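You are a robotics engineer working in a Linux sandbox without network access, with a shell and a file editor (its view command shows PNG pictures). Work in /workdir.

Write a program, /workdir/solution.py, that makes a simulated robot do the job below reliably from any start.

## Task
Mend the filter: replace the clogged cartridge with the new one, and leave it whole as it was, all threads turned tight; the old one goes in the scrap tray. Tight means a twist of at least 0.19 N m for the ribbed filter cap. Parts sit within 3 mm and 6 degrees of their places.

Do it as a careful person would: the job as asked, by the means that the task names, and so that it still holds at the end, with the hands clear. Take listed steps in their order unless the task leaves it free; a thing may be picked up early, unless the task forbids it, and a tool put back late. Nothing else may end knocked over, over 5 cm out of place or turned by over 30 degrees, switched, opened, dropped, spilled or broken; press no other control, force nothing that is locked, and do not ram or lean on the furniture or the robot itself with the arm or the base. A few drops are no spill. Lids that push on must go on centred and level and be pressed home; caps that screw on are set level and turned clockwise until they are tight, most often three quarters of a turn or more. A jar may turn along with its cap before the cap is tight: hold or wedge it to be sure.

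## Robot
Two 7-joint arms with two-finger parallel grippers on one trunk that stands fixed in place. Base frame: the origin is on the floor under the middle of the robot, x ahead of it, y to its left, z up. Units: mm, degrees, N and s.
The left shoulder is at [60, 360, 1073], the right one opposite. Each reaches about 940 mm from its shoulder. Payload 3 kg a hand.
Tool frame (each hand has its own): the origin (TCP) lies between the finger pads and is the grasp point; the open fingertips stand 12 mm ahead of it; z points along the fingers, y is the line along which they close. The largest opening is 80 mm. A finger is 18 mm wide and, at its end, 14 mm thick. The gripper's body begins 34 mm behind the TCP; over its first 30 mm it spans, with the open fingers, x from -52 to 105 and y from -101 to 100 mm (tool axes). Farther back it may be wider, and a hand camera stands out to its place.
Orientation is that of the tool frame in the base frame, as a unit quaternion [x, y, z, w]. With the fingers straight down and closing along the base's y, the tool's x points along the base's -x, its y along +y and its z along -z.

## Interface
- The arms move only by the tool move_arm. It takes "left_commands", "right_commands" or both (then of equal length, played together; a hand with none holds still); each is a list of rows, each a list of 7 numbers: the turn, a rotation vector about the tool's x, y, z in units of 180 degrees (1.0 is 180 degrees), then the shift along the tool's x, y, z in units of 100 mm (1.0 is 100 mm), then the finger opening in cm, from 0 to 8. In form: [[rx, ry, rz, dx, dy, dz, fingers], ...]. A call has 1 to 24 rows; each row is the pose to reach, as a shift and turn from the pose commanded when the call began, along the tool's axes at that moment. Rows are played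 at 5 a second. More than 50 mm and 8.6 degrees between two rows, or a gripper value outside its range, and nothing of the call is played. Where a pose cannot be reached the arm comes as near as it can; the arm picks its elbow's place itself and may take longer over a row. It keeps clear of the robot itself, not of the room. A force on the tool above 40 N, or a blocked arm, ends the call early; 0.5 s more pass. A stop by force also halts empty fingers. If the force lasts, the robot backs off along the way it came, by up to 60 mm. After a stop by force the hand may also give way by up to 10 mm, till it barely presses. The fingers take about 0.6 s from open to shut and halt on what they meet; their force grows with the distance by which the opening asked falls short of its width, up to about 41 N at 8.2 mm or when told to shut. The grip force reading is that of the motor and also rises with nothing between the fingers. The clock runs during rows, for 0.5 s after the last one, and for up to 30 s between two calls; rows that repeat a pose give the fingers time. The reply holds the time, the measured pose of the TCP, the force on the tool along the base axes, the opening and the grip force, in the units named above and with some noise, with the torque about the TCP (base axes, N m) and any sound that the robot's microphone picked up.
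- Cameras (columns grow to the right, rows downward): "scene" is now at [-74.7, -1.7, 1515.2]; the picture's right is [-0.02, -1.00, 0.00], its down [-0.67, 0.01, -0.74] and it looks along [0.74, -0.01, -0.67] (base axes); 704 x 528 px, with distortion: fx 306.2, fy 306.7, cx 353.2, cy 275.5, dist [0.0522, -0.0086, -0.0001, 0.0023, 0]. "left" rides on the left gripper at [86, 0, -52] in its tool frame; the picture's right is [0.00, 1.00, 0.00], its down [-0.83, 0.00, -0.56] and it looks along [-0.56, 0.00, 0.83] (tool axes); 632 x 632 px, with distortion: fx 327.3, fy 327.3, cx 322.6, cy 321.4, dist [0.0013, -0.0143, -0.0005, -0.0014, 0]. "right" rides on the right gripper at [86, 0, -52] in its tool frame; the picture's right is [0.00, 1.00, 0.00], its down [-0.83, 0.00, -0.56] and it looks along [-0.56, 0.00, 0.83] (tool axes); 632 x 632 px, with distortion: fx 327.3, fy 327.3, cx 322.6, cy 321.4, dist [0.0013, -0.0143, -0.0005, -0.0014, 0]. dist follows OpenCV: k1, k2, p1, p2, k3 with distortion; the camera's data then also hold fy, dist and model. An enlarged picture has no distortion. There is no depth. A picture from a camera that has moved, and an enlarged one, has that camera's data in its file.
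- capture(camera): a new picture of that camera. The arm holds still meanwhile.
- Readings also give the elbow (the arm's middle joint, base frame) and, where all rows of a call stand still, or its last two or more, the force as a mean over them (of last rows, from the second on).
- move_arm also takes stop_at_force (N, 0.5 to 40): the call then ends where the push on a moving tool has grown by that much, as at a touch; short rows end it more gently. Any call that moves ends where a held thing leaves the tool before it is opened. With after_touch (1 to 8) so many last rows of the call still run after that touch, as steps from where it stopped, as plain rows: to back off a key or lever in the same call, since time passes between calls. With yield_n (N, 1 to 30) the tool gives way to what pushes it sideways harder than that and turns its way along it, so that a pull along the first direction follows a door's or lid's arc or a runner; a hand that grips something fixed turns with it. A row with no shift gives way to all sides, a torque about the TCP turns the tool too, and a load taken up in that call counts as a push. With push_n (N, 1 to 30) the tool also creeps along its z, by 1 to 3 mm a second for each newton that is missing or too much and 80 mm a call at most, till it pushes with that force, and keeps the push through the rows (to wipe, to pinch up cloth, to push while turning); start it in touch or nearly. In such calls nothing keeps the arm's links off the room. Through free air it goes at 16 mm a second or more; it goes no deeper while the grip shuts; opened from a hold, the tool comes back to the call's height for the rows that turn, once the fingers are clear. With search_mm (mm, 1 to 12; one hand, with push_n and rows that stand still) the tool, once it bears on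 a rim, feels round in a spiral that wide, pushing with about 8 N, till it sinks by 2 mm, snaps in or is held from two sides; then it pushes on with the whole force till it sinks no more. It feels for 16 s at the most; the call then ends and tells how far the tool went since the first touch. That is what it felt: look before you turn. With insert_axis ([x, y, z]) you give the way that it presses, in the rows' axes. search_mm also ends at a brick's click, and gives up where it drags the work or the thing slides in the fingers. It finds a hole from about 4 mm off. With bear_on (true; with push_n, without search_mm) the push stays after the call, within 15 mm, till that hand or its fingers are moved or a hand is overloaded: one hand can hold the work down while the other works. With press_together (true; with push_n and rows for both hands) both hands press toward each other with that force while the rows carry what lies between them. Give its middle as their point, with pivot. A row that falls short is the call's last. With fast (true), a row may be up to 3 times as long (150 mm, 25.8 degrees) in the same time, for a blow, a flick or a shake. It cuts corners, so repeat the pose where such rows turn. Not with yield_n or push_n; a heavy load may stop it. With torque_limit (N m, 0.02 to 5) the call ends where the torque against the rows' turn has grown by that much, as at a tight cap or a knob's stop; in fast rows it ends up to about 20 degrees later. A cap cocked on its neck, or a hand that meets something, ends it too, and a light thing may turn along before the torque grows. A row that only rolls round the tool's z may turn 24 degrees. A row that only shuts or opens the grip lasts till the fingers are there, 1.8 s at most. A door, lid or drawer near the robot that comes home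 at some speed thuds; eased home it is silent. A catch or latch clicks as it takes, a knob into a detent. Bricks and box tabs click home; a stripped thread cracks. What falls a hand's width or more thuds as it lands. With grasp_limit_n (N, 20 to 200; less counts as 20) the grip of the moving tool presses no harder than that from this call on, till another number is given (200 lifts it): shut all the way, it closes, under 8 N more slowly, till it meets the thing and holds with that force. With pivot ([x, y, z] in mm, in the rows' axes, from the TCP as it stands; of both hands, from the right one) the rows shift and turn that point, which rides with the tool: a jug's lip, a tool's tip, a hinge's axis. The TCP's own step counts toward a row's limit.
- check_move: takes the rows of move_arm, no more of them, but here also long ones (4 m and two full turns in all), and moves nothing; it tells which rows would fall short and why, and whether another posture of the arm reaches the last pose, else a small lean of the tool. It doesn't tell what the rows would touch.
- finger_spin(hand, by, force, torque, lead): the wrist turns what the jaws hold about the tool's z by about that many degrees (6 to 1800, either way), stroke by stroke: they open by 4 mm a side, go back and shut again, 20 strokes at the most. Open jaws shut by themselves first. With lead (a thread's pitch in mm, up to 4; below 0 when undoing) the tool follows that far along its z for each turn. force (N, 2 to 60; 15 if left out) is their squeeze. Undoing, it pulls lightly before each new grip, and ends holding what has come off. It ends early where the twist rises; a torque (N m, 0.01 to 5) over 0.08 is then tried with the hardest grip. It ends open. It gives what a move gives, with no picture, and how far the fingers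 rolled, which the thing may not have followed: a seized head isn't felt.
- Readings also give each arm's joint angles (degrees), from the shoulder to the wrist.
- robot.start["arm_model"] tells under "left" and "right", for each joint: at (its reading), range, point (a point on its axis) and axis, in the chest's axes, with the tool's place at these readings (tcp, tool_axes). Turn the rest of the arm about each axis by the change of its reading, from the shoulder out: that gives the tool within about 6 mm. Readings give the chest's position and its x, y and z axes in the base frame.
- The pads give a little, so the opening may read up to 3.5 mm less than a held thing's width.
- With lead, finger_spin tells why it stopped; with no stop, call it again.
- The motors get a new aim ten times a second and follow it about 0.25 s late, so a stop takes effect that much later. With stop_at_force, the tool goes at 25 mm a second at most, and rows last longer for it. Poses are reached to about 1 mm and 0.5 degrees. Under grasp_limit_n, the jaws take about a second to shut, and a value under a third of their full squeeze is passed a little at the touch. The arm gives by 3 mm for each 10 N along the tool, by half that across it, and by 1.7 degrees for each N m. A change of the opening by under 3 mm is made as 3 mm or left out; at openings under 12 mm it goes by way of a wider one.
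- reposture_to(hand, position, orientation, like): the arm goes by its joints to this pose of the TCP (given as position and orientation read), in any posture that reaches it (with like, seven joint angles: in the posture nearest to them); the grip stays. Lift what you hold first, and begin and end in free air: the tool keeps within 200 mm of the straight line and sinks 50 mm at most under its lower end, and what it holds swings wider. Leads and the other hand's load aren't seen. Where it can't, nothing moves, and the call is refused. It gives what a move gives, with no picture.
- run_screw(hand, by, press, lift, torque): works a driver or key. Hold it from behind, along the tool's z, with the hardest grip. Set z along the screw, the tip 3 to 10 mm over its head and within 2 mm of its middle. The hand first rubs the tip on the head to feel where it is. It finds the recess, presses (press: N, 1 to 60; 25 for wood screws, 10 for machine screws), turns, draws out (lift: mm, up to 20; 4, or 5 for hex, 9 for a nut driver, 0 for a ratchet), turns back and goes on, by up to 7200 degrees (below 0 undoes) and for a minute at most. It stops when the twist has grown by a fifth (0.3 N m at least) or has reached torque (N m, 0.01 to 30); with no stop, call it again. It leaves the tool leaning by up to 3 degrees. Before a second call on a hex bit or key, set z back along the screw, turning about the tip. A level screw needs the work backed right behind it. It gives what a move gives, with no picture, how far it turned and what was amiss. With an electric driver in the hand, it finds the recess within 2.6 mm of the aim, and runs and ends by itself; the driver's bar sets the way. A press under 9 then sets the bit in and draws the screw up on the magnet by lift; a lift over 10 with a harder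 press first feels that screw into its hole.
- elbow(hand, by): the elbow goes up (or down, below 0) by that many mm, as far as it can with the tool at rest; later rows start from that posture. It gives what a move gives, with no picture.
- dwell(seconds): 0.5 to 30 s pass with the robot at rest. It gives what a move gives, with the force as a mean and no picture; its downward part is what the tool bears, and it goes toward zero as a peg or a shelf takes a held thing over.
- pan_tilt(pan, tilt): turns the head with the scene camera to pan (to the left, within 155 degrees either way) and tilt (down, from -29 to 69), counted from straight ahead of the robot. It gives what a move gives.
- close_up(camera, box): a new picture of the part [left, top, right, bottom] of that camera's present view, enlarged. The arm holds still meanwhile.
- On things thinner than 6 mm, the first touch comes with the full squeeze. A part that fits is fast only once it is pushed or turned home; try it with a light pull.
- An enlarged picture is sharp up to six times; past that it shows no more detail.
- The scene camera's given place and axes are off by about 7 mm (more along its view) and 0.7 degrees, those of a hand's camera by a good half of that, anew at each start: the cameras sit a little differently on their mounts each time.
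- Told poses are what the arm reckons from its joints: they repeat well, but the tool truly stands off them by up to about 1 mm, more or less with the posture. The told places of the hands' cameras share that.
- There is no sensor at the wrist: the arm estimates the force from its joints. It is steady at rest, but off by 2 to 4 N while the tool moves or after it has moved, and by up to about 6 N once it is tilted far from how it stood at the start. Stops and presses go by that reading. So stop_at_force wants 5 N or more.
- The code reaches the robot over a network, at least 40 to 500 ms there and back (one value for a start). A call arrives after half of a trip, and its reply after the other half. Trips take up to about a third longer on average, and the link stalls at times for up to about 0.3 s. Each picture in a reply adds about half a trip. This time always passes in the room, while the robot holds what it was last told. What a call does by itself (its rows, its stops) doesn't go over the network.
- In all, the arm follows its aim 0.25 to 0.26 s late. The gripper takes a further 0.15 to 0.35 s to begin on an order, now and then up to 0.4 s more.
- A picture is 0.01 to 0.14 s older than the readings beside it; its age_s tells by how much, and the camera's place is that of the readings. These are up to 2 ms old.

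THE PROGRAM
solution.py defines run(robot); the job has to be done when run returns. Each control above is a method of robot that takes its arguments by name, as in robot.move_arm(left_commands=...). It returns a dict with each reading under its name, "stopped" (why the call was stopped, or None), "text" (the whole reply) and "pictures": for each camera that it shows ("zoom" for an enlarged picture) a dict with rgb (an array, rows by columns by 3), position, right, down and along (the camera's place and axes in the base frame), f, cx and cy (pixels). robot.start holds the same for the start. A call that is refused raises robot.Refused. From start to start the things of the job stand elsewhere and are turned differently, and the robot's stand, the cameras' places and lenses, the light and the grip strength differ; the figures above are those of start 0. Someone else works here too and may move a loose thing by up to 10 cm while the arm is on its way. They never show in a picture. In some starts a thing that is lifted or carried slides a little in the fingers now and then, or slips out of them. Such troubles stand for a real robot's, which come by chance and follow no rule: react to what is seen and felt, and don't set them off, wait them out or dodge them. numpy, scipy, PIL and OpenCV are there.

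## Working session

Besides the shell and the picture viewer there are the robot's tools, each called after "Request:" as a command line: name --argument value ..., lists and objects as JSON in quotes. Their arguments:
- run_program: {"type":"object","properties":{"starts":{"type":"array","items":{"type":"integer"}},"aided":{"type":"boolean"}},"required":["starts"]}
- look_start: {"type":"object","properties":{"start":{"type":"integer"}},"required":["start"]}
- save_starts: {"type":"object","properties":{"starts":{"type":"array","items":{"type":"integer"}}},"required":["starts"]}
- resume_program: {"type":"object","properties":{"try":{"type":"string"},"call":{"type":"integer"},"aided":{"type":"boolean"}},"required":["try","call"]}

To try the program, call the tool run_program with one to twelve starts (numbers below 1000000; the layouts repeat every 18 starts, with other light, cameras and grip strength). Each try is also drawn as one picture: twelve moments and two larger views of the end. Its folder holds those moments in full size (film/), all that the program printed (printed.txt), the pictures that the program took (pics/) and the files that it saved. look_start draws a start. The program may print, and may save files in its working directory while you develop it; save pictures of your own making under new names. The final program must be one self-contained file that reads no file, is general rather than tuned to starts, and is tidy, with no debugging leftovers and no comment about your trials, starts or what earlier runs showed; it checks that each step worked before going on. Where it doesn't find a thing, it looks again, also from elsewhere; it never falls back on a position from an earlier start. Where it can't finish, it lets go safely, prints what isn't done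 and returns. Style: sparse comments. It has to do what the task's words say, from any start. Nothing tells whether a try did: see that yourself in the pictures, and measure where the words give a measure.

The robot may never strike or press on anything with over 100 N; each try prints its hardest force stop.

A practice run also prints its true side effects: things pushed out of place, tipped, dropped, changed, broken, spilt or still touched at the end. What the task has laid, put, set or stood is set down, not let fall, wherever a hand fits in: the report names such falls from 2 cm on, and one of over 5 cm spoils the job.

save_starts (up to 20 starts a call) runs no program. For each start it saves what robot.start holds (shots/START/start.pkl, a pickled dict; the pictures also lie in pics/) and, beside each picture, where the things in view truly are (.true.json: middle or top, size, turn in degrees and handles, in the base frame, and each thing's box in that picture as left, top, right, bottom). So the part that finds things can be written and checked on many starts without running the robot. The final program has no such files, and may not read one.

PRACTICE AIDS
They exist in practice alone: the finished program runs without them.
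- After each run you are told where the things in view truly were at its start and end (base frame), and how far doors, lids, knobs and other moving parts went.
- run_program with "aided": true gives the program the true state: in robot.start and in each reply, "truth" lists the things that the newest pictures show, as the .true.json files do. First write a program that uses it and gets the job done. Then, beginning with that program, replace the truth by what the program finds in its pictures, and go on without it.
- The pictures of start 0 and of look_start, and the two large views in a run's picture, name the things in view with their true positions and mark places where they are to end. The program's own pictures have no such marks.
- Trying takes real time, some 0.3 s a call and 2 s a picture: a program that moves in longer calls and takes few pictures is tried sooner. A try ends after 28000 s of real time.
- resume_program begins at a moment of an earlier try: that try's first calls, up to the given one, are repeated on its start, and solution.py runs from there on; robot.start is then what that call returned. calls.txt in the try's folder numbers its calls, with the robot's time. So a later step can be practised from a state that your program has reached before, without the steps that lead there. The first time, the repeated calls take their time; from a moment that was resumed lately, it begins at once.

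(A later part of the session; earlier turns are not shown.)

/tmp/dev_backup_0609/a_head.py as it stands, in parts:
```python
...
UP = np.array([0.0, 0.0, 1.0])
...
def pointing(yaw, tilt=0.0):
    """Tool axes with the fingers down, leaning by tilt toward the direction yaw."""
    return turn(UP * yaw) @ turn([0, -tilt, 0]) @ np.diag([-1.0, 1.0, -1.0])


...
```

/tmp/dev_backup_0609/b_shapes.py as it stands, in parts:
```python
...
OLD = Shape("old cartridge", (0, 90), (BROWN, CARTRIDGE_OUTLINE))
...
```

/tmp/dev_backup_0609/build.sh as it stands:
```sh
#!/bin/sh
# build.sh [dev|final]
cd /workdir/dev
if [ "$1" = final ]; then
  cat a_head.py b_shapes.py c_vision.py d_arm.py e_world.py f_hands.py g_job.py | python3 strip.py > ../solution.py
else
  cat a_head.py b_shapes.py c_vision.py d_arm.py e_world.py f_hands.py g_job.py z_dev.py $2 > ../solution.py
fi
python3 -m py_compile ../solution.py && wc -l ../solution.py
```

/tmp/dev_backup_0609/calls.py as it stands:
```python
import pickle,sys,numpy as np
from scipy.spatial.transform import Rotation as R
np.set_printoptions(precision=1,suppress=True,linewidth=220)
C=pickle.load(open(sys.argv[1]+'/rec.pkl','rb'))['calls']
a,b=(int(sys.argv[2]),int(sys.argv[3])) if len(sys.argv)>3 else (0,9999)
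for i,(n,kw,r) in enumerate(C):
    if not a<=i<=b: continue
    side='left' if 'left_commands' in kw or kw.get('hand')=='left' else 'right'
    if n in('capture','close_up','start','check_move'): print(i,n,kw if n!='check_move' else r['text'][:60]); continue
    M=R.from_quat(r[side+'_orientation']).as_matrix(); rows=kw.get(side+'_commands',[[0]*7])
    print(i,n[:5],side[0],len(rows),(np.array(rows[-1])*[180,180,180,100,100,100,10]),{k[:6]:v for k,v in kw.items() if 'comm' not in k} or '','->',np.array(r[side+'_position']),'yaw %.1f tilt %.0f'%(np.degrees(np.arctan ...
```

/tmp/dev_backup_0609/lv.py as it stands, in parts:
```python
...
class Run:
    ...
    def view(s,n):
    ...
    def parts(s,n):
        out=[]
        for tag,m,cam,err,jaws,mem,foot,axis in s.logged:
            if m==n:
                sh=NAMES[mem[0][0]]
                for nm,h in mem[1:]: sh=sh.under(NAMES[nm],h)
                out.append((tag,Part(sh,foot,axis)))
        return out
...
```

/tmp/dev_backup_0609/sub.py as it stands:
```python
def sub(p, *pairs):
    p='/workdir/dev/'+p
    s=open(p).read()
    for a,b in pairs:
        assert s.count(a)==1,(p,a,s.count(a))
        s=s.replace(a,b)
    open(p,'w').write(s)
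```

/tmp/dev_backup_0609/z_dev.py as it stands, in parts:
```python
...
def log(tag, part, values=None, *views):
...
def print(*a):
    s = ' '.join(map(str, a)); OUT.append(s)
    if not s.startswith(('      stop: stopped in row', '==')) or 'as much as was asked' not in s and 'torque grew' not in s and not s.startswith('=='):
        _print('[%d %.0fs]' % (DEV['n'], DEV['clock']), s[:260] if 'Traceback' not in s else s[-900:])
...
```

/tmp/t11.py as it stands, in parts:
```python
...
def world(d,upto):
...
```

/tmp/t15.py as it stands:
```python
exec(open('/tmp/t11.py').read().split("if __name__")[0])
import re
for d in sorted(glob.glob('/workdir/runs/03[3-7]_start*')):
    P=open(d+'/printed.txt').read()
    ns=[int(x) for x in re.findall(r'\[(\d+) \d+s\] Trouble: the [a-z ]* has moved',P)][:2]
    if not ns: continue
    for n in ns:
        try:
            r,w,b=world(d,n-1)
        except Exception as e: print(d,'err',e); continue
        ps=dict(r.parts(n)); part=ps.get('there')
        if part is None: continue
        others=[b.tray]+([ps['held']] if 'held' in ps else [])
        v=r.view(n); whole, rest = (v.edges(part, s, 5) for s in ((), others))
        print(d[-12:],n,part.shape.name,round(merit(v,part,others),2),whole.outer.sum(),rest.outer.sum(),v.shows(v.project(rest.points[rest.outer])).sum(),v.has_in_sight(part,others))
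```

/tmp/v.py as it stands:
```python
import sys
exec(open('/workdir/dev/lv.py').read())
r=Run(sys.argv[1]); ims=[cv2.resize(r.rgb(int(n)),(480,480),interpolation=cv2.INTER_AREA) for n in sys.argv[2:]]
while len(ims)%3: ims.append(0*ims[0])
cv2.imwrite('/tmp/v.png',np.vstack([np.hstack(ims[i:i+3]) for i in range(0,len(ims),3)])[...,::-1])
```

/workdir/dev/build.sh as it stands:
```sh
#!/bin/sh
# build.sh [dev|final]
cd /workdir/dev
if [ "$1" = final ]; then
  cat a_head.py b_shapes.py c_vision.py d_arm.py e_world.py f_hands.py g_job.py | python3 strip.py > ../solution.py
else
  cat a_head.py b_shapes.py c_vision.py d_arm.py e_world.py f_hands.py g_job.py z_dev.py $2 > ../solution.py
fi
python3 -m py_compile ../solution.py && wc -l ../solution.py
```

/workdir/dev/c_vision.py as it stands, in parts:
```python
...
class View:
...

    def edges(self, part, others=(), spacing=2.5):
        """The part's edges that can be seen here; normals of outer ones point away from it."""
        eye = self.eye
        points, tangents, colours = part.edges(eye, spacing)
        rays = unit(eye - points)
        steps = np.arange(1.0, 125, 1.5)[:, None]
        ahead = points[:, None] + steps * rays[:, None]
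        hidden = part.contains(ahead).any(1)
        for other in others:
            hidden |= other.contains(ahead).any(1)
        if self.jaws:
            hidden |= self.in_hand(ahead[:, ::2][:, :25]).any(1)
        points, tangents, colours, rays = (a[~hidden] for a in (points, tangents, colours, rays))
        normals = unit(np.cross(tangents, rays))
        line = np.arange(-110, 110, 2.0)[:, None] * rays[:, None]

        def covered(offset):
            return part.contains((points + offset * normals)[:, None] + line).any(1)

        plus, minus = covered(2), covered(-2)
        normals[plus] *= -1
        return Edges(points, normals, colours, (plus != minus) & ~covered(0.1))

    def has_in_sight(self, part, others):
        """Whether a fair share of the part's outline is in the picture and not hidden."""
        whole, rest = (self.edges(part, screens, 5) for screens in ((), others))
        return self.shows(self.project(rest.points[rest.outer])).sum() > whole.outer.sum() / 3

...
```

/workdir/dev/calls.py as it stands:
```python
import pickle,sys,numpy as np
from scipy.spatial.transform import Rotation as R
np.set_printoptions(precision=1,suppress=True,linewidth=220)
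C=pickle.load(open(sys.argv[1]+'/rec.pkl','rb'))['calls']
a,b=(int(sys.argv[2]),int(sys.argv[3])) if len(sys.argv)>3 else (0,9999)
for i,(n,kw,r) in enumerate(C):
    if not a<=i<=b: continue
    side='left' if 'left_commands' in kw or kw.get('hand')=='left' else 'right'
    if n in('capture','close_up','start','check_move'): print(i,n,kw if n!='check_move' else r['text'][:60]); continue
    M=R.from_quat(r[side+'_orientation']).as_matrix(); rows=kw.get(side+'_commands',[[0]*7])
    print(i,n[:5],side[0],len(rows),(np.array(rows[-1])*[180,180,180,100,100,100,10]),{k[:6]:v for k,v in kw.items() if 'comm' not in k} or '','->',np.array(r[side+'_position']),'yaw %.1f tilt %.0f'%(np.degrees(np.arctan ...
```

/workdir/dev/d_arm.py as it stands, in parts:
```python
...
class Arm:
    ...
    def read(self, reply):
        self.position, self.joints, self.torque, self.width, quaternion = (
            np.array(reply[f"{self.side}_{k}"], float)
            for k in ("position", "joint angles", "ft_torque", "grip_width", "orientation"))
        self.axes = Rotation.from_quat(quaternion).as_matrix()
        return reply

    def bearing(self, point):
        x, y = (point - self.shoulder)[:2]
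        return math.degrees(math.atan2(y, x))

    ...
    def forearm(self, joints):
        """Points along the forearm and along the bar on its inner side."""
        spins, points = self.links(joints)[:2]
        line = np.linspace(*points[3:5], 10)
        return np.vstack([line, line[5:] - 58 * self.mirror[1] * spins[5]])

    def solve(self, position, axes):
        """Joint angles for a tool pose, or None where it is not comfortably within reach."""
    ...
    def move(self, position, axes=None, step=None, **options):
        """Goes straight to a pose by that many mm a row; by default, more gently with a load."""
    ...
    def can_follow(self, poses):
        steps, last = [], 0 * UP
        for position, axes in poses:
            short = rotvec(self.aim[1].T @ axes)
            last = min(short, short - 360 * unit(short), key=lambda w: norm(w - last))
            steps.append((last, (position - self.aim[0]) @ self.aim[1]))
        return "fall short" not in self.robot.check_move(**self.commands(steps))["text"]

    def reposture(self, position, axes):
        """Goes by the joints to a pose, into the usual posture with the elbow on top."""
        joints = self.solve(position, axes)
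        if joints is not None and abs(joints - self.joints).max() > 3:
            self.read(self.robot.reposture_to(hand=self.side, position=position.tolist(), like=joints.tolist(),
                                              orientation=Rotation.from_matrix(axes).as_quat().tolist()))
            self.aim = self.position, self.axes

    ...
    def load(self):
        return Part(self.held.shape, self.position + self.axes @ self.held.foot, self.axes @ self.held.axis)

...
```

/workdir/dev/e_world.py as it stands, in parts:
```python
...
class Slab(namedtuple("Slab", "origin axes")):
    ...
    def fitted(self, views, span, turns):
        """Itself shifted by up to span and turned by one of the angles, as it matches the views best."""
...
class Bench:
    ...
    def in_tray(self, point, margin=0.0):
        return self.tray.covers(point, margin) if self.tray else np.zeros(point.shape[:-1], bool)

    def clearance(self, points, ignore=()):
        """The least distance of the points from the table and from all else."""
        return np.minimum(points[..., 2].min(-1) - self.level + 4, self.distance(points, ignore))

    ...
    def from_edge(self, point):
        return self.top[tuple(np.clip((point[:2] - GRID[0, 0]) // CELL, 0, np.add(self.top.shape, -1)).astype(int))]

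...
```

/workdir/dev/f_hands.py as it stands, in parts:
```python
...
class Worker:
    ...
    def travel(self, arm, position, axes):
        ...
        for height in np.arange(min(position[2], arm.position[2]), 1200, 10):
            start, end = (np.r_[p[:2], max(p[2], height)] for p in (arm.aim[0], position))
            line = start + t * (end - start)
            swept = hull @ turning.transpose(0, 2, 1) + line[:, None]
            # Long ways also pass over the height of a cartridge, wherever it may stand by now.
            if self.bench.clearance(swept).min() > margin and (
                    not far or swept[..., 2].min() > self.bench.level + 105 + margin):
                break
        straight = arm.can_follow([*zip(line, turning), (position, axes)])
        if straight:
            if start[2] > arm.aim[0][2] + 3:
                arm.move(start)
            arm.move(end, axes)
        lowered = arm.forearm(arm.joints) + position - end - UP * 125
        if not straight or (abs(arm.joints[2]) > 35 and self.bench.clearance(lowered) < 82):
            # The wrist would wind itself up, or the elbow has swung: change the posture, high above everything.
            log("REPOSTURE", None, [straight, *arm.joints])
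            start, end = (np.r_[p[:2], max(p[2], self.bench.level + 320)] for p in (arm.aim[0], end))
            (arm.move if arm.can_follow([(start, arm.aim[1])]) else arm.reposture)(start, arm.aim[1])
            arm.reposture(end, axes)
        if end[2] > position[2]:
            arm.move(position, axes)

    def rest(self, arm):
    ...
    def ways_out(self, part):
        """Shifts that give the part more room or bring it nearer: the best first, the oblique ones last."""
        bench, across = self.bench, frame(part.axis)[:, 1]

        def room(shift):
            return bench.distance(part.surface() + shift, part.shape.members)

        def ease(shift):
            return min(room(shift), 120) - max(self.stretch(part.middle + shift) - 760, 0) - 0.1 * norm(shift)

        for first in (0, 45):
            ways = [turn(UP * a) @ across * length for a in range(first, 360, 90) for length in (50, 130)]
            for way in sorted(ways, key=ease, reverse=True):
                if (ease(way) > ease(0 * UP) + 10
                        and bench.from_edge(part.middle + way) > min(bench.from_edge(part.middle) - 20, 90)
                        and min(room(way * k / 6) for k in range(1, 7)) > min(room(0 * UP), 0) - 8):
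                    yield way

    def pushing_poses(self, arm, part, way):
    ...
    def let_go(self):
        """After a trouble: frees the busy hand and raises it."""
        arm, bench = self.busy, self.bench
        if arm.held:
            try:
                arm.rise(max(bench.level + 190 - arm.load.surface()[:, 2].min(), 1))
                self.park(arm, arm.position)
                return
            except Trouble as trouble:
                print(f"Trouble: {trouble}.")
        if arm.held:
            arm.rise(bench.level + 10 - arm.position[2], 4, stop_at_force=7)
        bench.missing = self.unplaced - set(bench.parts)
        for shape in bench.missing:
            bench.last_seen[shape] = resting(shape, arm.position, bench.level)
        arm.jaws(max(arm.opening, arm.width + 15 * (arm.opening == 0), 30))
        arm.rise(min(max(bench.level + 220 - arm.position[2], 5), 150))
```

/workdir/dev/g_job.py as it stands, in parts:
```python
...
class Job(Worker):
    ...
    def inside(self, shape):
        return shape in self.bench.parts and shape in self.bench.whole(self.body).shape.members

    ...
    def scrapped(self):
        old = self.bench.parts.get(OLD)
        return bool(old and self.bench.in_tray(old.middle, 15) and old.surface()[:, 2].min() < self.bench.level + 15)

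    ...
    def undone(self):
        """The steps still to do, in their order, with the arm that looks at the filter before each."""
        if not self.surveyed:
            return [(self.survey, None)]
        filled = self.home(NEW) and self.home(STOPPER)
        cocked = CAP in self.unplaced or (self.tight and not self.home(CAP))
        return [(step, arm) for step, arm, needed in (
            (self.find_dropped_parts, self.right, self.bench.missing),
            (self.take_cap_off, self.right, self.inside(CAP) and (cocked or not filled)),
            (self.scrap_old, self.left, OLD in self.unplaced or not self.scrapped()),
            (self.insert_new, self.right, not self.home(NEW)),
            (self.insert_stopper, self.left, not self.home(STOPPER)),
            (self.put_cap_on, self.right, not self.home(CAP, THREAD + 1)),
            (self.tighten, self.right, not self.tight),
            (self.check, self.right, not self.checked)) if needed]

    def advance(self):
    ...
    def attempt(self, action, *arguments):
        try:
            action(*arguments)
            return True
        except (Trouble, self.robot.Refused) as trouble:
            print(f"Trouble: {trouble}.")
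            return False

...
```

View /tmp/v.png

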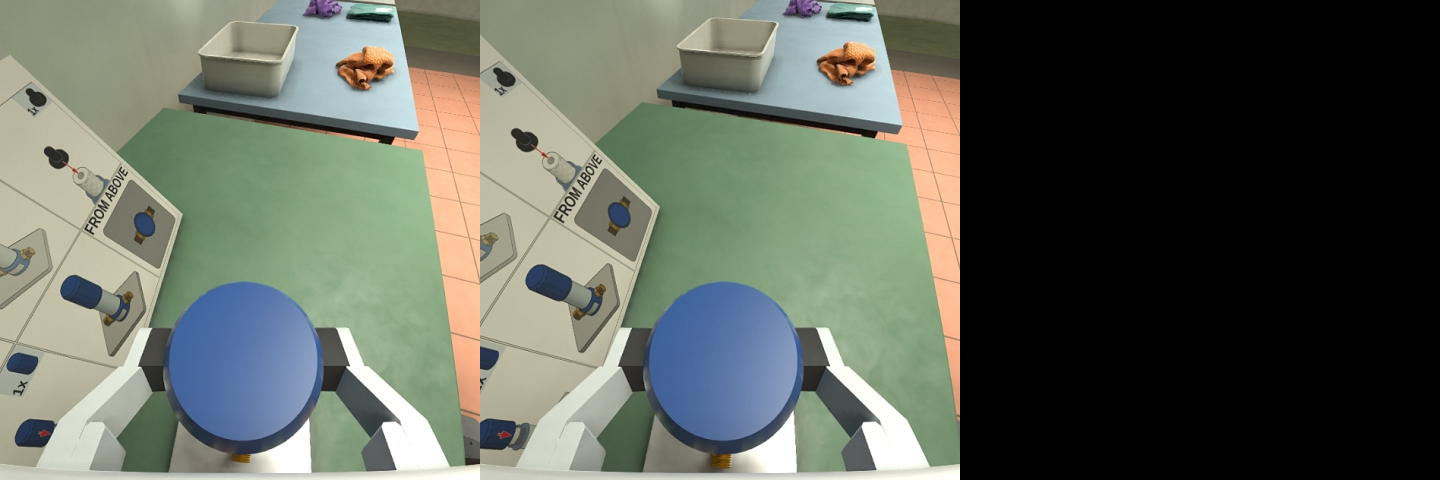

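```bash
cd /workdir/dev; python3 - <<'E'
exec(open('sub.py').read())
sub('c_vision.py',
("def edges(self, part, others=(), spacing=2.5):","def edges(self, part, others=(), spacing=2.5, depth=125):"),
("steps = np.arange(1.0, 125, 1.5)[:, None]","steps = np.arange(1.0, depth, 1.5)[:, None]"),
("(self.edges(part, screens, 5) for screens in ((), others))","(self.edges(part, screens, 5, 280) for screens in ((), others))"))
sub('f_hands.py',
("""        straight = arm.can_follow([*zip(line, turning), (position, axes)])
        if straight:
            if start[2] > arm.aim[0][2] + 3:
                arm.move(start)
            arm.move(end, axes)
        lowered = arm.forearm(arm.joints) + position - end - UP * 125
        if not straight or (abs(arm.joints[2]) > 35 and self.bench.clearance(lowered) < 82):
            # The wrist would wind itself up, or the elbow has swung: change the posture, high above everything.
            log("REPOSTURE", None, [straight, *arm.joints])
            start, end = (np.r_[p[:2], max(p[2], self.bench.level + 320)] for p in (arm.aim[0], end))
            (arm.move if arm.can_follow([(start, arm.aim[1])]) else arm.reposture)(start, arm.aim[1])
            arm.reposture(end, axes)
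        if end[2] > position[2]:
            arm.move(position, axes)
""","""        # On a straight way the wrist may wind itself up, and the elbow swings out if the hand tilts sideways.
        joints = arm.solve(position, axes)
        if (joints is not None and abs(joints[4] - arm.joints[4]) > 32
                or not arm.can_follow([*zip(line, turning), (position, axes)])):
            return self.swing_over(arm, position, axes)
        if start[2] > arm.aim[0][2] + 3:
            arm.move(start)
        arm.move(end, axes)
        if abs(arm.joints[2]) > 35 and self.bench.clearance(arm.forearm(arm.joints) + position - end - UP * 125) < 82:
            self.swing_over(arm, position, axes)
        elif end[2] > position[2]:
            arm.move(position, axes)

    def way_up(self, arm, position, axes):
        \"\"\"The highest place in reach over the position, and the nearest one high above everything.\"\"\"
        top = np.r_[position[:2], max(position[2], self.bench.level + 320)]
        return [next((place for place in np.linspace(top, last, 12) if arm.solve(place, axes) is not None), last)
                for last in (position, (top + arm.shoulder) / 2)]

    def swing_over(self, arm, position, axes):
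        \"\"\"Goes to a pose by a change of posture high above everything.\"\"\"
        log("REPOSTURE", None, arm.joints)
        for place in self.way_up(arm, *arm.aim):
            (arm.move if arm.can_follow([(place, arm.aim[1])]) else arm.reposture)(place, arm.aim[1])
        over, high = self.way_up(arm, position, axes)
        try:
            arm.reposture(high, axes)
        except self.robot.Refused:
            log("VIA", None, arm.joints)
            arm.reposture((arm.position + high) / 2 + UP * 40, pointing(arm.bearing(high)))
            arm.reposture(high, axes)
        arm.move(over, axes)
        arm.move(position, axes)
"""),
("""            for way in sorted(ways, key=ease, reverse=True):
                if (ease(way) > ease(0 * UP) + 10
                        and bench.from_edge(part.middle + way) > min(bench.from_edge(part.middle) - 20, 90)
                        and min(room(way * k / 6) for k in range(1, 7)) > min(room(0 * UP), 0) - 8):
""","""            for way in sorted(ways, key=ease, reverse=True):
                path = np.linspace(0 * way, way, 7)
                if (ease(way) > ease(path[0]) + 10 and min(map(room, path)) > min(room(path[0]), 0) - 8
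                        and bench.from_edge(part.middle + way) > min(bench.from_edge(part.middle) - 20, 90)
                        and len(set(bench.in_tray(part.middle + path))) == 1):
"""),
("""            except Trouble as trouble:
                print(f"Trouble: {trouble}.")
        if arm.held:""","""            except (Trouble, self.robot.Refused) as trouble:
                print(f"Trouble: {trouble}.")
        if arm.held:"""))
sub('g_job.py',
("""            (self.scrap_old, self.left, OLD in self.unplaced or not self.scrapped()),
""","""            (self.scrap_old, self.left, self.inside(OLD)),
"""),
("""            (self.check, self.right, not self.checked)) if needed]
""","""            (self.scrap_old, self.left, not self.inside(OLD) and (OLD in self.unplaced or not self.scrapped())),
            (self.check, self.right, not self.checked)) if needed]
"""))
E
cat >> /tmp/t15.py <<'E'
r,w,b=world('/workdir/runs/037_start16',946)
b.tray=b.tray.fitted([r.view(941),r.view(944)],15,sorted(range(-4,5),key=abs)); part=dict(r.parts(947))['there']; v=r.view(947)
whole, rest = (v.edges(part, s, 5) for s in ((), [b.tray])); print(b.tray.origin, whole.outer.sum(), rest.outer.sum())
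E
python3 /tmp/t15.py
```

```text
s/034_start1 259 cap 0.0 79 79 79 True
s/035_start1 213 filter 0.19 99 83 16 False
/036_start15 439 old cartridge 0.35 70 68 68 True
/036_start15 543 old cartridge 0.34 70 68 68 True
s/036_start6 310 cap 0.03 81 81 81 True
s/036_start8 234 cap 0.03 79 79 79 True
/037_start12 282 filter 0.26 91 76 17 False
/037_start13 291 filter 0.05 66 46 46 False
/037_start16 947 stopper 0.04 44 20 20 True
s/037_start9 2198 stopper 0.34 37 37 37 True
[718.5 212.  741. ] 44 12
```

```bash
cd /workdir/dev; cat > x_cfg.py <<'E'

DROP_SHAPES = [('old cartridge', False)]*2 + [('new cartridge', False), ('cap', True), ('cap', False), ('stopper', False), ('stopper', False)]
DROP_CALLS = [0, 1, 1, 2]
E
./build.sh dev "x_cfg.py x_drop.py"; awk 'length>120' [a-g]_*.py
```

```text
1738 ../solution.py
```

Request:
run_program --starts '[16,9,13,12,0,3,6,7,8,11,14,4]'

```text
start 16: the program ran to its end; ended at 953 s after 489 calls; force stops 0; side effects: none; picture: runs/038_start16/film.png
truly, at the start (base frame, mm): washer filter body middle [790.0, -137.0, 802.0], turned -141.0 degrees; cartridge middle [633.0, -98.0, 794.0], turned -146.0 degrees; ribbed filter cap middle [790.0, -137.0, 882.0], turned -141.0 degrees; clogged cartridge middle [790.0, -137.0, 837.0], turned -141.0 degrees; scrap tray top [720.0, 210.0, 744.0], turned -90.0 degrees; scrap tray middle [720.0, 210.0, 757.0], turned -90.0 degrees
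truly, at the end (base frame, mm): washer filter body middle [790.0, -137.0, 802.0], turned -141.0 degrees; cartridge middle [633.0, -98.0, 794.0], turned -146.0 degrees; cartridge stopper middle [935.0, -57.0, 754.0], turned -123.0 degrees; ribbed filter cap middle [821.0, -330.0, 773.0], turned -157.0 degrees; clogged cartridge middle [789.0, -137.0, 837.0], turned -140.0 degrees; scrap tray top [720.0, 210.0, 744.0], turned -90.0 degrees
[134 244s] Trouble: the old cartridge sits badly in the fingers.
[139 253s] Trouble: the old cartridge sits badly in the fingers.
[199 380s] Trouble: the stopper is nowhere to be seen.
[247 474s] Trouble: the stopper is nowhere to be seen.
[295 567s] Trouble: the stopper is nowhere to be seen.
[343 664s] Trouble: the stopper is nowhere to be seen.
[390 758s] Trouble: the stopper is nowhere to be seen.
[437 850s] Trouble: the stopper is nowhere to be seen.
[484 940s] Trouble: the stopper is nowhere to be seen.
[489 953s] Not done: find dropped parts, scrap old, insert new, insert stopper, put cap on, tighten, check.
[489 953s] cpu 243 clock 952.6 MB 399

start 9: the program ran to its end; ended at 1370 s after 643 calls; force stops 0; side effects: none; picture: runs/038_start9/film.png
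truly, at the start (base frame, mm): washer filter body middle [807.0, -108.0, 802.0], turned -63.0 degrees; cartridge middle [664.0, -138.0, 794.0], turned 28.0 degrees; ribbed filter cap middle [807.0, -108.0, 882.0], turned -63.0 degrees; clogged cartridge middle [807.0, -108.0, 837.0], turned -63.0 degrees; scrap tray top [770.0, 360.0, 744.0], turned -90.0 degrees; scrap tray middle [770.0, 360.0, 757.0], turned -90.0 degrees
truly, at the end (base frame, mm): washer filter body middle [807.0, -109.0, 802.0], turned -63.0 degrees; cartridge middle [808.0, -109.0, 837.0], turned 27.0 degrees; cartridge stopper middle [626.0, 122.0, 753.0], turned -103.0 degrees; ribbed filter cap middle [821.0, -300.0, 773.0], turned -84.0 degrees; clogged cartridge middle [769.0, 371.0, 798.0], turned -38.0 degrees; scrap tray top [770.0, 360.0, 744.0], turned -90.0 degrees
[212 420s] TEST DROP ('stopper', False) [790. 121. 934.]
[212 420s] Trouble: the stopper slipped out of the fingers.
[273 555s] Trouble: the stopper is nowhere to be seen.
[333 689s] Trouble: the stopper is nowhere to be seen.
[393 822s] Trouble: the stopper is nowhere to be seen.
[458 965s] Trouble: the stopper is nowhere to be seen.
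[518 1096s] Trouble: the stopper is nowhere to be seen.
[578 1227s] Trouble: the stopper is nowhere to be seen.
[638 1358s] Trouble: the stopper is nowhere to be seen.
[643 1370s] Not done: find dropped parts, insert stopper, put cap on, tighten, check.
[643 1370s] cpu 285 clock 1370.1 MB 398

start 13: the program ran to its end; ended at 659 s after 364 calls; force stops 0; side effects: none; picture: runs/038_start13/film.png
truly, at the start (base frame, mm): washer filter body middle [686.0, 8.0, 802.0], turned -77.0 degrees; cartridge middle [647.0, -194.0, 794.0], turned -155.0 degrees; ribbed filter cap middle [686.0, 8.0, 882.0], turned -77.0 degrees; clogged cartridge middle [686.0, 8.0, 837.0], turned -77.0 degrees; scrap tray top [620.0, 310.0, 744.0], turned -90.0 degrees; scrap tray middle [620.0, 310.0, 757.0], turned -90.0 degrees
truly, at the end (base frame, mm): washer filter body middle [685.0, 7.0, 802.0], turned -77.0 degrees; cartridge middle [685.0, 7.0, 837.0], turned -143.0 degrees; ribbed filter cap middle [685.0, 7.0, 882.0], turned -95.0 degrees; clogged cartridge middle [622.0, 314.0, 798.0], turned -42.0 degrees; scrap tray top [620.0, 310.0, 744.0], turned -90.0 degrees; scrap tray middle [620.0, 310.0, 757.0], turned -90.0 degrees
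[204 358s] TEST DROP ('stopper', False) [622. 314. 901.]
[204 358s] Trouble: the stopper slipped out of the fingers.
[364 659s] The filter is mended.
[364 659s] cpu 41 clock 659.2 MB 402

start 12: the program ran to its end; ended at 694 s after 366 calls; force stops 0; side effects: none; picture: runs/038_start12/film.png
truly, at the start (base frame, mm): washer filter body middle [689.0, -165.0, 802.0], turned -15.0 degrees; cartridge middle [515.0, -397.0, 794.0], turned -129.0 degrees; ribbed filter cap middle [689.0, -165.0, 882.0], turned -15.0 degrees; clogged cartridge middle [689.0, -165.0, 837.0], turned -15.0 degrees; scrap tray top [620.0, 210.0, 744.0], turned -90.0 degrees; scrap tray middle [620.0, 210.0, 757.0], turned -90.0 degrees; filter leaflet middle [928.0, -9.0, 873.0], turned -90.0 degrees
truly, at the end (base frame, mm): washer filter body middle [689.0, -165.0, 802.0], turned -15.0 degrees; cartridge middle [688.0, -165.0, 837.0], turned -108.0 degrees; ribbed filter cap middle [689.0, -165.0, 882.0], turned -16.0 degrees; clogged cartridge middle [623.0, 212.0, 798.0], turned 9.0 degrees; scrap tray top [620.0, 210.0, 744.0], turned -90.0 degrees; scrap tray middle [620.0, 210.0, 757.0], turned -90.0 degrees
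[213 398s] TEST DROP ('stopper', False) [622. 211. 911.]
[213 398s] Trouble: the stopper slipped out of the fingers.
[366 694s] The filter is mended.
[366 694s] cpu 44 clock 693.5 MB 398

start 0: the program ran to its end; ended at 807 s after 365 calls; force stops 0; side effects: none; picture: runs/038_start0/film.png
truly, at the start (base frame, mm): washer filter body middle [741.0, -124.0, 802.0], turned -112.0 degrees; cartridge middle [674.0, -344.0, 794.0], turned -13.0 degrees; ribbed filter cap middle [741.0, -124.0, 882.0], turned -112.0 degrees; clogged cartridge middle [741.0, -124.0, 837.0], turned -112.0 degrees; scrap tray top [670.0, 260.0, 744.0], turned -90.0 degrees; scrap tray middle [670.0, 260.0, 757.0], turned -90.0 degrees
truly, at the end (base frame, mm): washer filter body middle [741.0, -125.0, 802.0], turned -112.0 degrees; cartridge middle [741.0, -125.0, 837.0], turned 10.0 degrees; ribbed filter cap middle [741.0, -125.0, 882.0], turned -114.0 degrees; clogged cartridge middle [673.0, 263.0, 798.0], turned -90.0 degrees; scrap tray top [670.0, 260.0, 744.0], turned -90.0 degrees
[207 446s] TEST DROP ('stopper', False) [673. 263. 903.]
[207 446s] Trouble: the stopper slipped out of the fingers.
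[365 806s] The filter is mended.
[365 806s] cpu 42 clock 806.4 MB 397

start 3: the program ran to its end; ended at 758 s after 389 calls; force stops 0; side effects: none; picture: runs/038_start3/film.png
truly, at the start (base frame, mm): washer filter body middle [759.0, -148.0, 802.0], turned -152.0 degrees; cartridge middle [719.0, -304.0, 794.0], turned 58.0 degrees; ribbed filter cap middle [759.0, -148.0, 882.0], turned -152.0 degrees; clogged cartridge middle [759.0, -148.0, 837.0], turned -152.0 degrees; scrap tray top [720.0, 260.0, 744.0], turned -90.0 degrees; scrap tray middle [720.0, 260.0, 757.0], turned -90.0 degrees
truly, at the end (base frame, mm): washer filter body middle [759.0, -148.0, 802.0], turned -152.0 degrees; cartridge middle [759.0, -148.0, 837.0], turned 73.0 degrees; ribbed filter cap middle [759.0, -148.0, 882.0], turned -90.0 degrees; clogged cartridge middle [714.0, 265.0, 798.0], turned -132.0 degrees; scrap tray top [720.0, 260.0, 744.0], turned -90.0 degrees
[130 248s]       stop: stopped in row 4 (left hand): the held thing left the tool; the commanded pose is now the measured one
[130 248s] Trouble: the old cartridge slipped out of the fingers.
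[202 381s] TEST DROP ('new cartridge', False) [ 721. -304.  860.]
[202 381s] Trouble: the new cartridge slipped out of the fingers.
[389 758s] The filter is mended.
[389 758s] cpu 43 clock 758.2 MB 399

start 6: the program ran to its end; ended at 726 s after 373 calls; force stops 0; side effects: none; picture: runs/038_start6/film.png
truly, at the start (base frame, mm): washer filter body middle [713.0, -41.0, 802.0], turned -80.0 degrees; cartridge middle [652.0, -262.0, 794.0], turned -171.0 degrees; ribbed filter cap middle [713.0, -41.0, 882.0], turned -80.0 degrees; clogged cartridge middle [713.0, -41.0, 837.0], turned -80.0 degrees; scrap tray top [720.0, 210.0, 744.0], turned -90.0 degrees; scrap tray middle [720.0, 210.0, 757.0], turned -90.0 degrees
truly, at the end (base frame, mm): washer filter body middle [713.0, -41.0, 802.0], turned -81.0 degrees; cartridge middle [713.0, -41.0, 837.0], turned -168.0 degrees; ribbed filter cap middle [713.0, -41.0, 882.0], turned 66.0 degrees; clogged cartridge middle [717.0, 217.0, 798.0], turned -62.0 degrees; scrap tray top [720.0, 210.0, 744.0], turned -90.0 degrees
[174 327s] TEST DROP ('new cartridge', False) [ 651. -262.  878.]
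[174 327s] Trouble: the new cartridge slipped out of the fingers.
[373 726s] The filter is mended.
[373 726s] cpu 46 clock 725.6 MB 397

start 7: the program ran to its end; ended at 872 s after 485 calls; force stops 0; side effects: none; picture: runs/038_start7/film.png
truly, at the start (base frame, mm): washer filter body middle [560.0, -1.0, 802.0], turned -71.0 degrees; cartridge middle [658.0, -366.0, 794.0], turned 113.0 degrees; ribbed filter cap middle [560.0, -1.0, 882.0], turned -71.0 degrees; clogged cartridge middle [560.0, -1.0, 837.0], turned -71.0 degrees; scrap tray top [570.0, 310.0, 744.0], turned -90.0 degrees; scrap tray middle [570.0, 310.0, 757.0], turned -90.0 degrees
truly, at the end (base frame, mm): washer filter body middle [560.0, -1.0, 802.0], turned -72.0 degrees; cartridge middle [561.0, -1.0, 837.0], turned 137.0 degrees; ribbed filter cap middle [560.0, -1.0, 882.0], turned -77.0 degrees; clogged cartridge middle [575.0, 315.0, 798.0], turned -29.0 degrees; scrap tray top [570.0, 310.0, 744.0], turned -90.0 degrees; scrap tray middle [570.0, 310.0, 757.0], turned -90.0 degrees
[210 372s] TEST DROP ('stopper', False) [565. 108. 939.]
[210 372s] Trouble: the stopper slipped out of the fingers.
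[485 872s] The filter is mended.
[485 872s] cpu 59 clock 871.5 MB 402

start 8: the program ran to its end; ended at 805 s after 367 calls; force stops 0; side effects: none; picture: runs/038_start8/film.png
truly, at the start (base frame, mm): washer filter body middle [657.0, -13.0, 802.0], turned -88.0 degrees; cartridge middle [680.0, -210.0, 794.0], turned 5.0 degrees; ribbed filter cap middle [657.0, -13.0, 882.0], turned -88.0 degrees; clogged cartridge middle [657.0, -13.0, 837.0], turned -88.0 degrees; scrap tray top [620.0, 210.0, 744.0], turned -90.0 degrees; scrap tray middle [620.0, 210.0, 757.0], turned -90.0 degrees
truly, at the end (base frame, mm): washer filter body middle [657.0, -13.0, 802.0], turned -88.0 degrees; cartridge middle [657.0, -13.0, 837.0], turned 21.0 degrees; ribbed filter cap middle [657.0, -13.0, 882.0], turned -41.0 degrees; clogged cartridge middle [624.0, 218.0, 798.0], turned -70.0 degrees; scrap tray top [620.0, 210.0, 744.0], turned -90.0 degrees; scrap tray middle [620.0, 210.0, 757.0], turned -90.0 degrees
[243 510s] TEST DROP ('cap', True) [ 556. -172.  972.]
[243 510s] Trouble: the cap slipped out of the fingers.
[367 805s] The filter is mended.
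[367 805s] cpu 57 clock 804.8 MB 403

start 11: the program ran to its end; ended at 772 s after 375 calls; force stops 0; side effects: filter clogged was dropped, not set down; picture: runs/038_start11/film.png
truly, at the start (base frame, mm): washer filter body middle [725.0, -40.0, 802.0], turned -174.0 degrees; cartridge middle [622.0, -254.0, 794.0], turned 5.0 degrees; ribbed filter cap middle [725.0, -40.0, 882.0], turned -174.0 degrees; clogged cartridge middle [725.0, -40.0, 837.0], turned -174.0 degrees; scrap tray top [670.0, 260.0, 744.0], turned -90.0 degrees; scrap tray middle [670.0, 260.0, 757.0], turned -90.0 degrees
truly, at the end (base frame, mm): washer filter body middle [725.0, -40.0, 802.0], turned -174.0 degrees; cartridge middle [725.0, -40.0, 837.0], turned 18.0 degrees; ribbed filter cap middle [725.0, -40.0, 882.0], turned -31.0 degrees; clogged cartridge middle [670.0, 262.0, 798.0], turned -164.0 degrees; scrap tray top [670.0, 260.0, 744.0], turned -90.0 degrees
[135 273s] TEST DROP ('old cartridge', False) [672. 262. 976.]
[135 273s] Trouble: the old cartridge slipped out of the fingers.
[375 772s] The filter is mended.
[375 772s] cpu 43 clock 772.1 MB 398

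start 14: the program ran to its end; ended at 691 s after 354 calls; force stops 0; side effects: none; picture: runs/038_start14/film.png
truly, at the start (base frame, mm): washer filter body middle [655.0, 52.0, 802.0], turned -103.0 degrees; cartridge middle [605.0, -134.0, 794.0], turned -36.0 degrees; ribbed filter cap middle [655.0, 52.0, 882.0], turned -103.0 degrees; clogged cartridge middle [655.0, 52.0, 837.0], turned -103.0 degrees; scrap tray top [670.0, 310.0, 744.0], turned -90.0 degrees; scrap tray middle [670.0, 310.0, 757.0], turned -90.0 degrees
truly, at the end (base frame, mm): washer filter body middle [655.0, 51.0, 802.0], turned -103.0 degrees; cartridge middle [656.0, 51.0, 837.0], turned -18.0 degrees; ribbed filter cap middle [655.0, 51.0, 882.0], turned -52.0 degrees; clogged cartridge middle [673.0, 313.0, 798.0], turned -71.0 degrees; scrap tray top [670.0, 310.0, 744.0], turned -90.0 degrees; scrap tray middle [670.0, 310.0, 757.0], turned -90.0 degrees
[238 443s] TEST DROP ('cap', True) [ 609. -239.  951.]
[238 443s] Trouble: the cap slipped out of the fingers.
[354 691s] The filter is mended.
[354 691s] cpu 56 clock 691.2 MB 398

start 4: the program ran to its end; ended at 759 s after 412 calls; force stops 0; side effects: none; picture: runs/038_start4/film.png
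truly, at the start (base frame, mm): washer filter body middle [751.0, 17.0, 802.0], turned -137.0 degrees; cartridge middle [592.0, -7.0, 794.0], turned -3.0 degrees; ribbed filter cap middle [751.0, 17.0, 882.0], turned -137.0 degrees; clogged cartridge middle [751.0, 17.0, 837.0], turned -137.0 degrees; scrap tray top [720.0, 310.0, 744.0], turned -90.0 degrees; scrap tray middle [720.0, 310.0, 757.0], turned -90.0 degrees
truly, at the end (base frame, mm): washer filter body middle [751.0, 17.0, 802.0], turned -137.0 degrees; cartridge middle [751.0, 17.0, 837.0], turned -25.0 degrees; cartridge stopper middle [751.0, 17.0, 896.0], turned -103.0 degrees; ribbed filter cap middle [751.0, 17.0, 882.0], turned -142.0 degrees; clogged cartridge middle [723.0, 317.0, 798.0], turned -51.0 degrees; scrap tray top [720.0, 310.0, 744.0], turned -90.0 degrees
[133 240s] TEST DROP ('old cartridge', False) [746.  80. 992.]
[133 240s] Trouble: the old cartridge slipped out of the fingers.
[412 759s] The filter is mended.
[412 759s] cpu 50 clock 759.2 MB 398
```

```bash
cd /workdir; python3 dev/calls.py runs/038_start16 124 146 | cut -c1-215; awk '$1>=120 && $1<=200' runs/038_start16/log.txt | cut -c1-130 | head -42; python3 /tmp/v.py runs/038_start16 126 134 139
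```

```text
124 move_ l 5 [-0.1 -9.7  0.5 -6.6 -0.  51.7 54.9]  -> [ 789.5 -137.1  929.7] yaw -34.6 tilt 29 w 55.0 F [-1.6, -1.7, 1.7] Tz 0.11 [33 63  2 50 -2 37  0] 
125 capture {'camera': 'left'}
126 move_ l 13 [ 0.  -0.1  0.  22.3 -0.2 39.1 54.9] {'stop_a': 9} -> [ 789.6 -137.1  885. ] yaw -34.6 tilt 29 w 55.0 F [-0.5, -0.5, 0.4] Tz 0.07 [33 67  2 48 -3 34  0] 
127 move_ l 2 [0. 0. 0. 0. 0. 0. 0.] {'grasp_': 200} -> [ 789.5 -137.2  884.9] yaw -34.7 tilt 30 w 32.8 F [-2.2, -1.5, 1.2] Tz 0.17 [33 67  2 49 -3 33  0] 
128 move_ l 10 [  0.    0.    0.   -5.9   0.  -10.4   0. ] {'stop_a': 10} -> [ 789.3 -137.4  896.9] yaw -34.7 tilt 30 w 32.8 F [-0.8, 0.6, -0.5] Tz -0.14 [33 65  2 50 -3 34  0] 
129 move_ l 11 [  0.    0.    0.  -51.4   0.5 -90.3   0. ]  -> [ 788.9 -137.1 1000.5] yaw -34.7 tilt 30 w 32.8 F [-1.2, -1.6, 2.6] Tz 0.12 [33 58  2 48 -3 43  0] 
130 check_move every row is in reach
131 move_ l 24 [ -7.2   0.1 -12.7 173.2 191.2 -79.7   0. ]  -> [741.6 128.1 984.4] yaw -20.2 tilt 29 w 32.8 F [-1.3, -0.1, 0.6] Tz 0.1 [ 18  24   0 108   1  17  -2] 
132 move_ l 10 [ -2.5  -0.4  -4.5  43.7  81.1 -18.5   0. ]  -> [725.6 221.3 979.5] yaw -15.2 tilt 30 w 32.8 F [-2.3, -1.9, 0.1] Tz 0.02 [ 10  19   1 118   4  11  -7] 
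133 move_ l 4 [ 0.   0.1 -0.1  5.  -0.3  8.6  0. ]  -> [725.6 220.2 969.3] yaw -15.2 tilt 30 w 32.8 F [-1.0, 0.3, 0.6] Tz 0.02 [ 10  20   1 118   4  10  -7] 
134 capture {'camera': 'left'}
135 move_ l 7 [  0.    0.    0.  -30.8   0.2 -53.4   0. ]  -> [ 725.3  220.5 1031.1] yaw -15.2 tilt 30 w 32.8 F [-2.8, -1.9, 0.3] Tz 0.11 [ 11  14   0 117   3  18  -6] 
136 check_move every row is in reach
137 move_ l 18 [   7.7    0.    13.2  -24.6 -182.4   66.     0. ]  -> [731.2  30.1 985.8] yaw -30.3 tilt 30 w 32.8 F [-1.5, -1.4, 0.5] Tz -0.03 [ 22  28   3 102   1  19  -6] 
138 move_ l 4 [ 0.   0.   0.  10.2 -0.1 17.2  0. ]  -> [730.2  30.1 965.5] yaw -30.3 tilt 30 w 32.8 F [-4.1, 0.1, 1.2] Tz -0.07 [ 22  30   3 102   1  16  -6] 
139 capture {'camera': 'left'}
140 move_ l 24 [ 0.   0.   0.  36.  -0.3 62.3  0. ] {'stop_a': 7} -> [730.4  30.  894. ] yaw -30.3 tilt 30 w 32.8 F [-2.0, 0.0, 1.6] Tz -0.02 [ 22  37   3 102   1   9  -6] 
141 move_ l 24 [ 0.   0.   0.  36.1 -0.2 62.3  0. ] {'stop_a': 7} -> [730.3  29.8 822.5] yaw -30.3 tilt 30 w 32.8 F [-0.1, -0.5, 0.6] Tz -0.06 [22 46  3 99  0  3 -6] 
142 move_ l 24 [ 0.   0.   0.  35.6 -0.1 61.5  0. ] {'stop_a': 7} -> [729.7  30.2 755.1] yaw -30.4 tilt 30 w 32.8 F [-0.8, -0.2, 3.0] Tz 0.29 [23 55  3 95  0  0 -6] stopped in row 23 (left hand):
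143 move_ l 2 [ 0.   0.   0.   0.   0.   0.  47.8]  -> [729.7  30.1 755.1] yaw -30.3 tilt 30 w 47.8 F [-0.5, -0.6, 2.6] Tz 0.31 [23 55  3 95  0  0 -6] 
144 move_ l 15 [   0.     0.     0.   -75.     0.2 -129.9   47.8]  -> [729.6  30.5 904.9] yaw -30.3 tilt 30 w 47.8 F [-1.5, -0.7, -0.7] Tz -0.07 [ 22  36   4 103   0  10  -6] 
145 check_move every row is in reach
146 move_ l 12 [  -7.8   29.4  -29.7  -16.2   42.7 -238.8   47.8]  -> [ 660.1  120.7 1120. ] yaw -0.1 tilt 0 w 47.8 F [-2.7, 0.1, -0.5] Tz 0.13 [24 16 -2 90  1 74 21] 
122  220s study   filter++ [ 789. -137.  803.] 0* [0.63 0.68]
122  220s seated  stopper [ 789. -138.  897.] 1* [ 0.79 -0.14  0.18 -0.35]
122  220s seated  old car [ 789. -137.  839.] 0* [ 0.48 -0.06  0.36  1.2 ]
122  220s SCRAP_OLD 
125  224s there   old car+ [ 789. -137.  839.] 0* [ 0.71  0.29 -0.19 -0.21]
127  230s closed  32.8
134  244s held    old car+ [726. 220. 923.] 0* [ 0.18  0.83 -0.05 -0.34]
139  253s held    old car+ [730.  30. 919.] 1* [ 0.16 -1.06  0.15 -0.33]
154  290s first   filter [ 790. -137.  803.] 0* [0.65]
157  295s study   filter [ 790. -137.  804.] 0* [0.66 0.58]
157  295s seated  stopper [ 790. -149.  894.] 1* [  0.36   0.35 -11.75  -4.23]
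157  295s seated  old car [ 789. -138.  838.] 0* [ 0.8  -0.99 -0.93 -0.54]
157  295s FIND_DROPPED_PARTS 
164  309s first   stopper [799. -90. 764.] 180* [0.   0.33 0.3  0.29 0.29 0.28 0.2 ]
172  320s sighted stopper [934. -57. 754.] 0* 0.58
172  320s sighted stopper [936. -54. 755.] 36* 0.51
172  320s sighted stopper [933. -54. 754.] 122* 0.48
172  320s sighted stopper [933. -58. 754.] 124* 0.44
172  320s sighted stopper [933. -56. 754.] 119* 0.44
172  320s sighted stopper [933. -55. 755.] 41* 0.41
172  320s sighted stopper [ 842. -726.  754.] 180* 0.41
172  320s sighted stopper [ 734. -144.  764.] 121* 0.35
172  320s sighted stopper [ 853. -584.  754.] 118* 0.34
172  320s sighted stopper [ 615. -726.  754.] 118* 0.34
172  320s sighted stopper [ 862. -584.  754.] 123* 0.33
172  320s sighted stopper [ 625. -728.  754.] 125* 0.33
172  320s sighted stopper [ 737. -144.  764.] 0* 0.33
172  320s sighted stopper [ 734. -141.  765.] 35* 0.29
172  320s sighted stopper [ 844. -727.  754.] 120* 0.25
172  320s sighted stopper [ 737. -145.  764.] 0* 0.22
172  320s sighted stopper [ 742. -145.  764.] 119* 0.13
172  320s sighted stopper [ 739. -143.  764.] 121* 0.13Traceback (most recent call last):
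  File "/tmp/v.py", line 3, in <module>
    r=Run(sys.argv[1]); ims=[cv2.resize(r.rgb(int(n)),(480,480),interpolation=cv2.INTER_AREA) for n in sys.argv[2:]]
                                        ~~~~~^^^^^^^^
  File "<string>", line 15, in rgb
KeyError: 126
```

View /tmp/v.png

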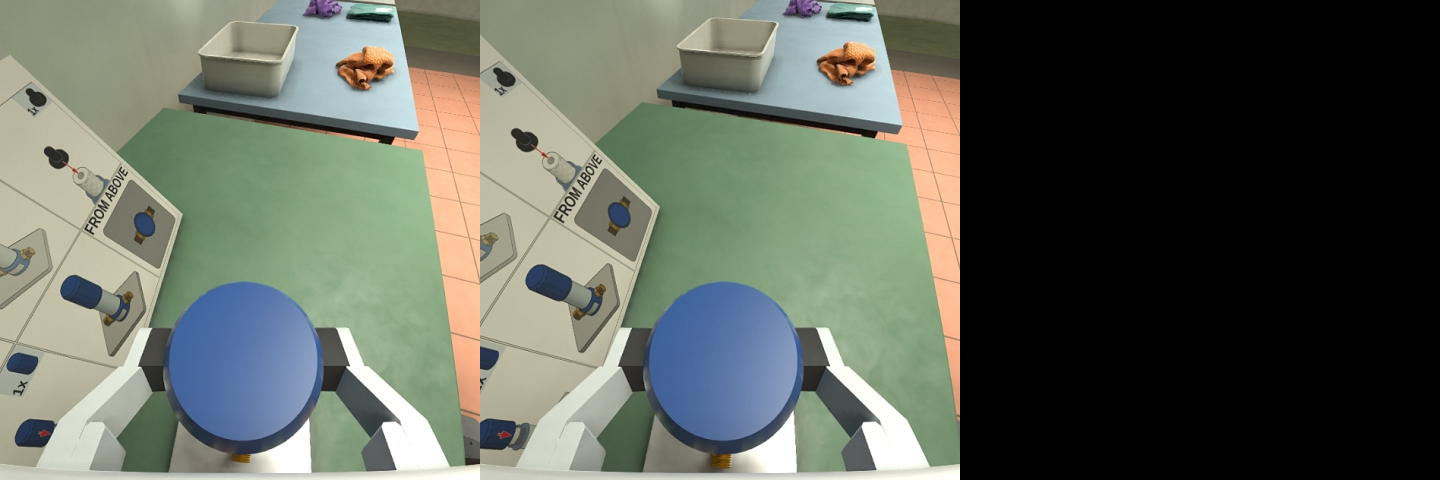

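```bash
cd /workdir; python3 /tmp/v.py runs/038_start16 125 134 139 164; grep -h -o -E "closed +3[0-9.]+" runs/03[4-8]*/log.txt | sort | uniq -c | tail -22 | awk '{printf "%s:%s ", $3,$1}'; sed -n 1,3p runs/038_start16/calls.txt | cut -c1-200; python3 - <<'E'
import pickle
c=pickle.load(open('/workdir/runs/038_start16/rec.pkl','rb'))['calls']
for n in (127,128,129,131,143,144): 
    r=c[n][2]; print(n,r['left_grip_width'],r['left_grip_force'],[l for l in r['text'].split('\n') if not l.startswith(('left_','right_','clock','chest','head'))])
E
```

```text
31.5:3 31.6:3 31.8:2 32.2:2 32.3:1 32.5:12 32.6:4 32.7:2 32.8:14 32.9:6 33.0:16 33.1:3 33.2:10 33.3:13 33.4:10 33.5:28 33.6:22 33.7:17 35.0:1 35.4:1 1 0.1 s check_move
2 2.7 s move_arm
3 5.7 s move_arm
127 32.8 25.3 ["left joints allow a turn about the tool's z of: [220.0, -130.0]"]
128 32.8 25.4 ["left joints allow a turn about the tool's z of: [220.0, -130.0]"]
129 32.8 24.9 ["left joints allow a turn about the tool's z of: [220.0, -130.0]"]
131 32.8 25.1 ["left joints allow a turn about the tool's z of: [240.0, -160.0]"]
143 47.8 0.0 ["left joints allow a turn about the tool's z of: [250.0, -170.0]"]
144 47.8 0.0 ["left joints allow a turn about the tool's z of: [240.0, -160.0]"]
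```

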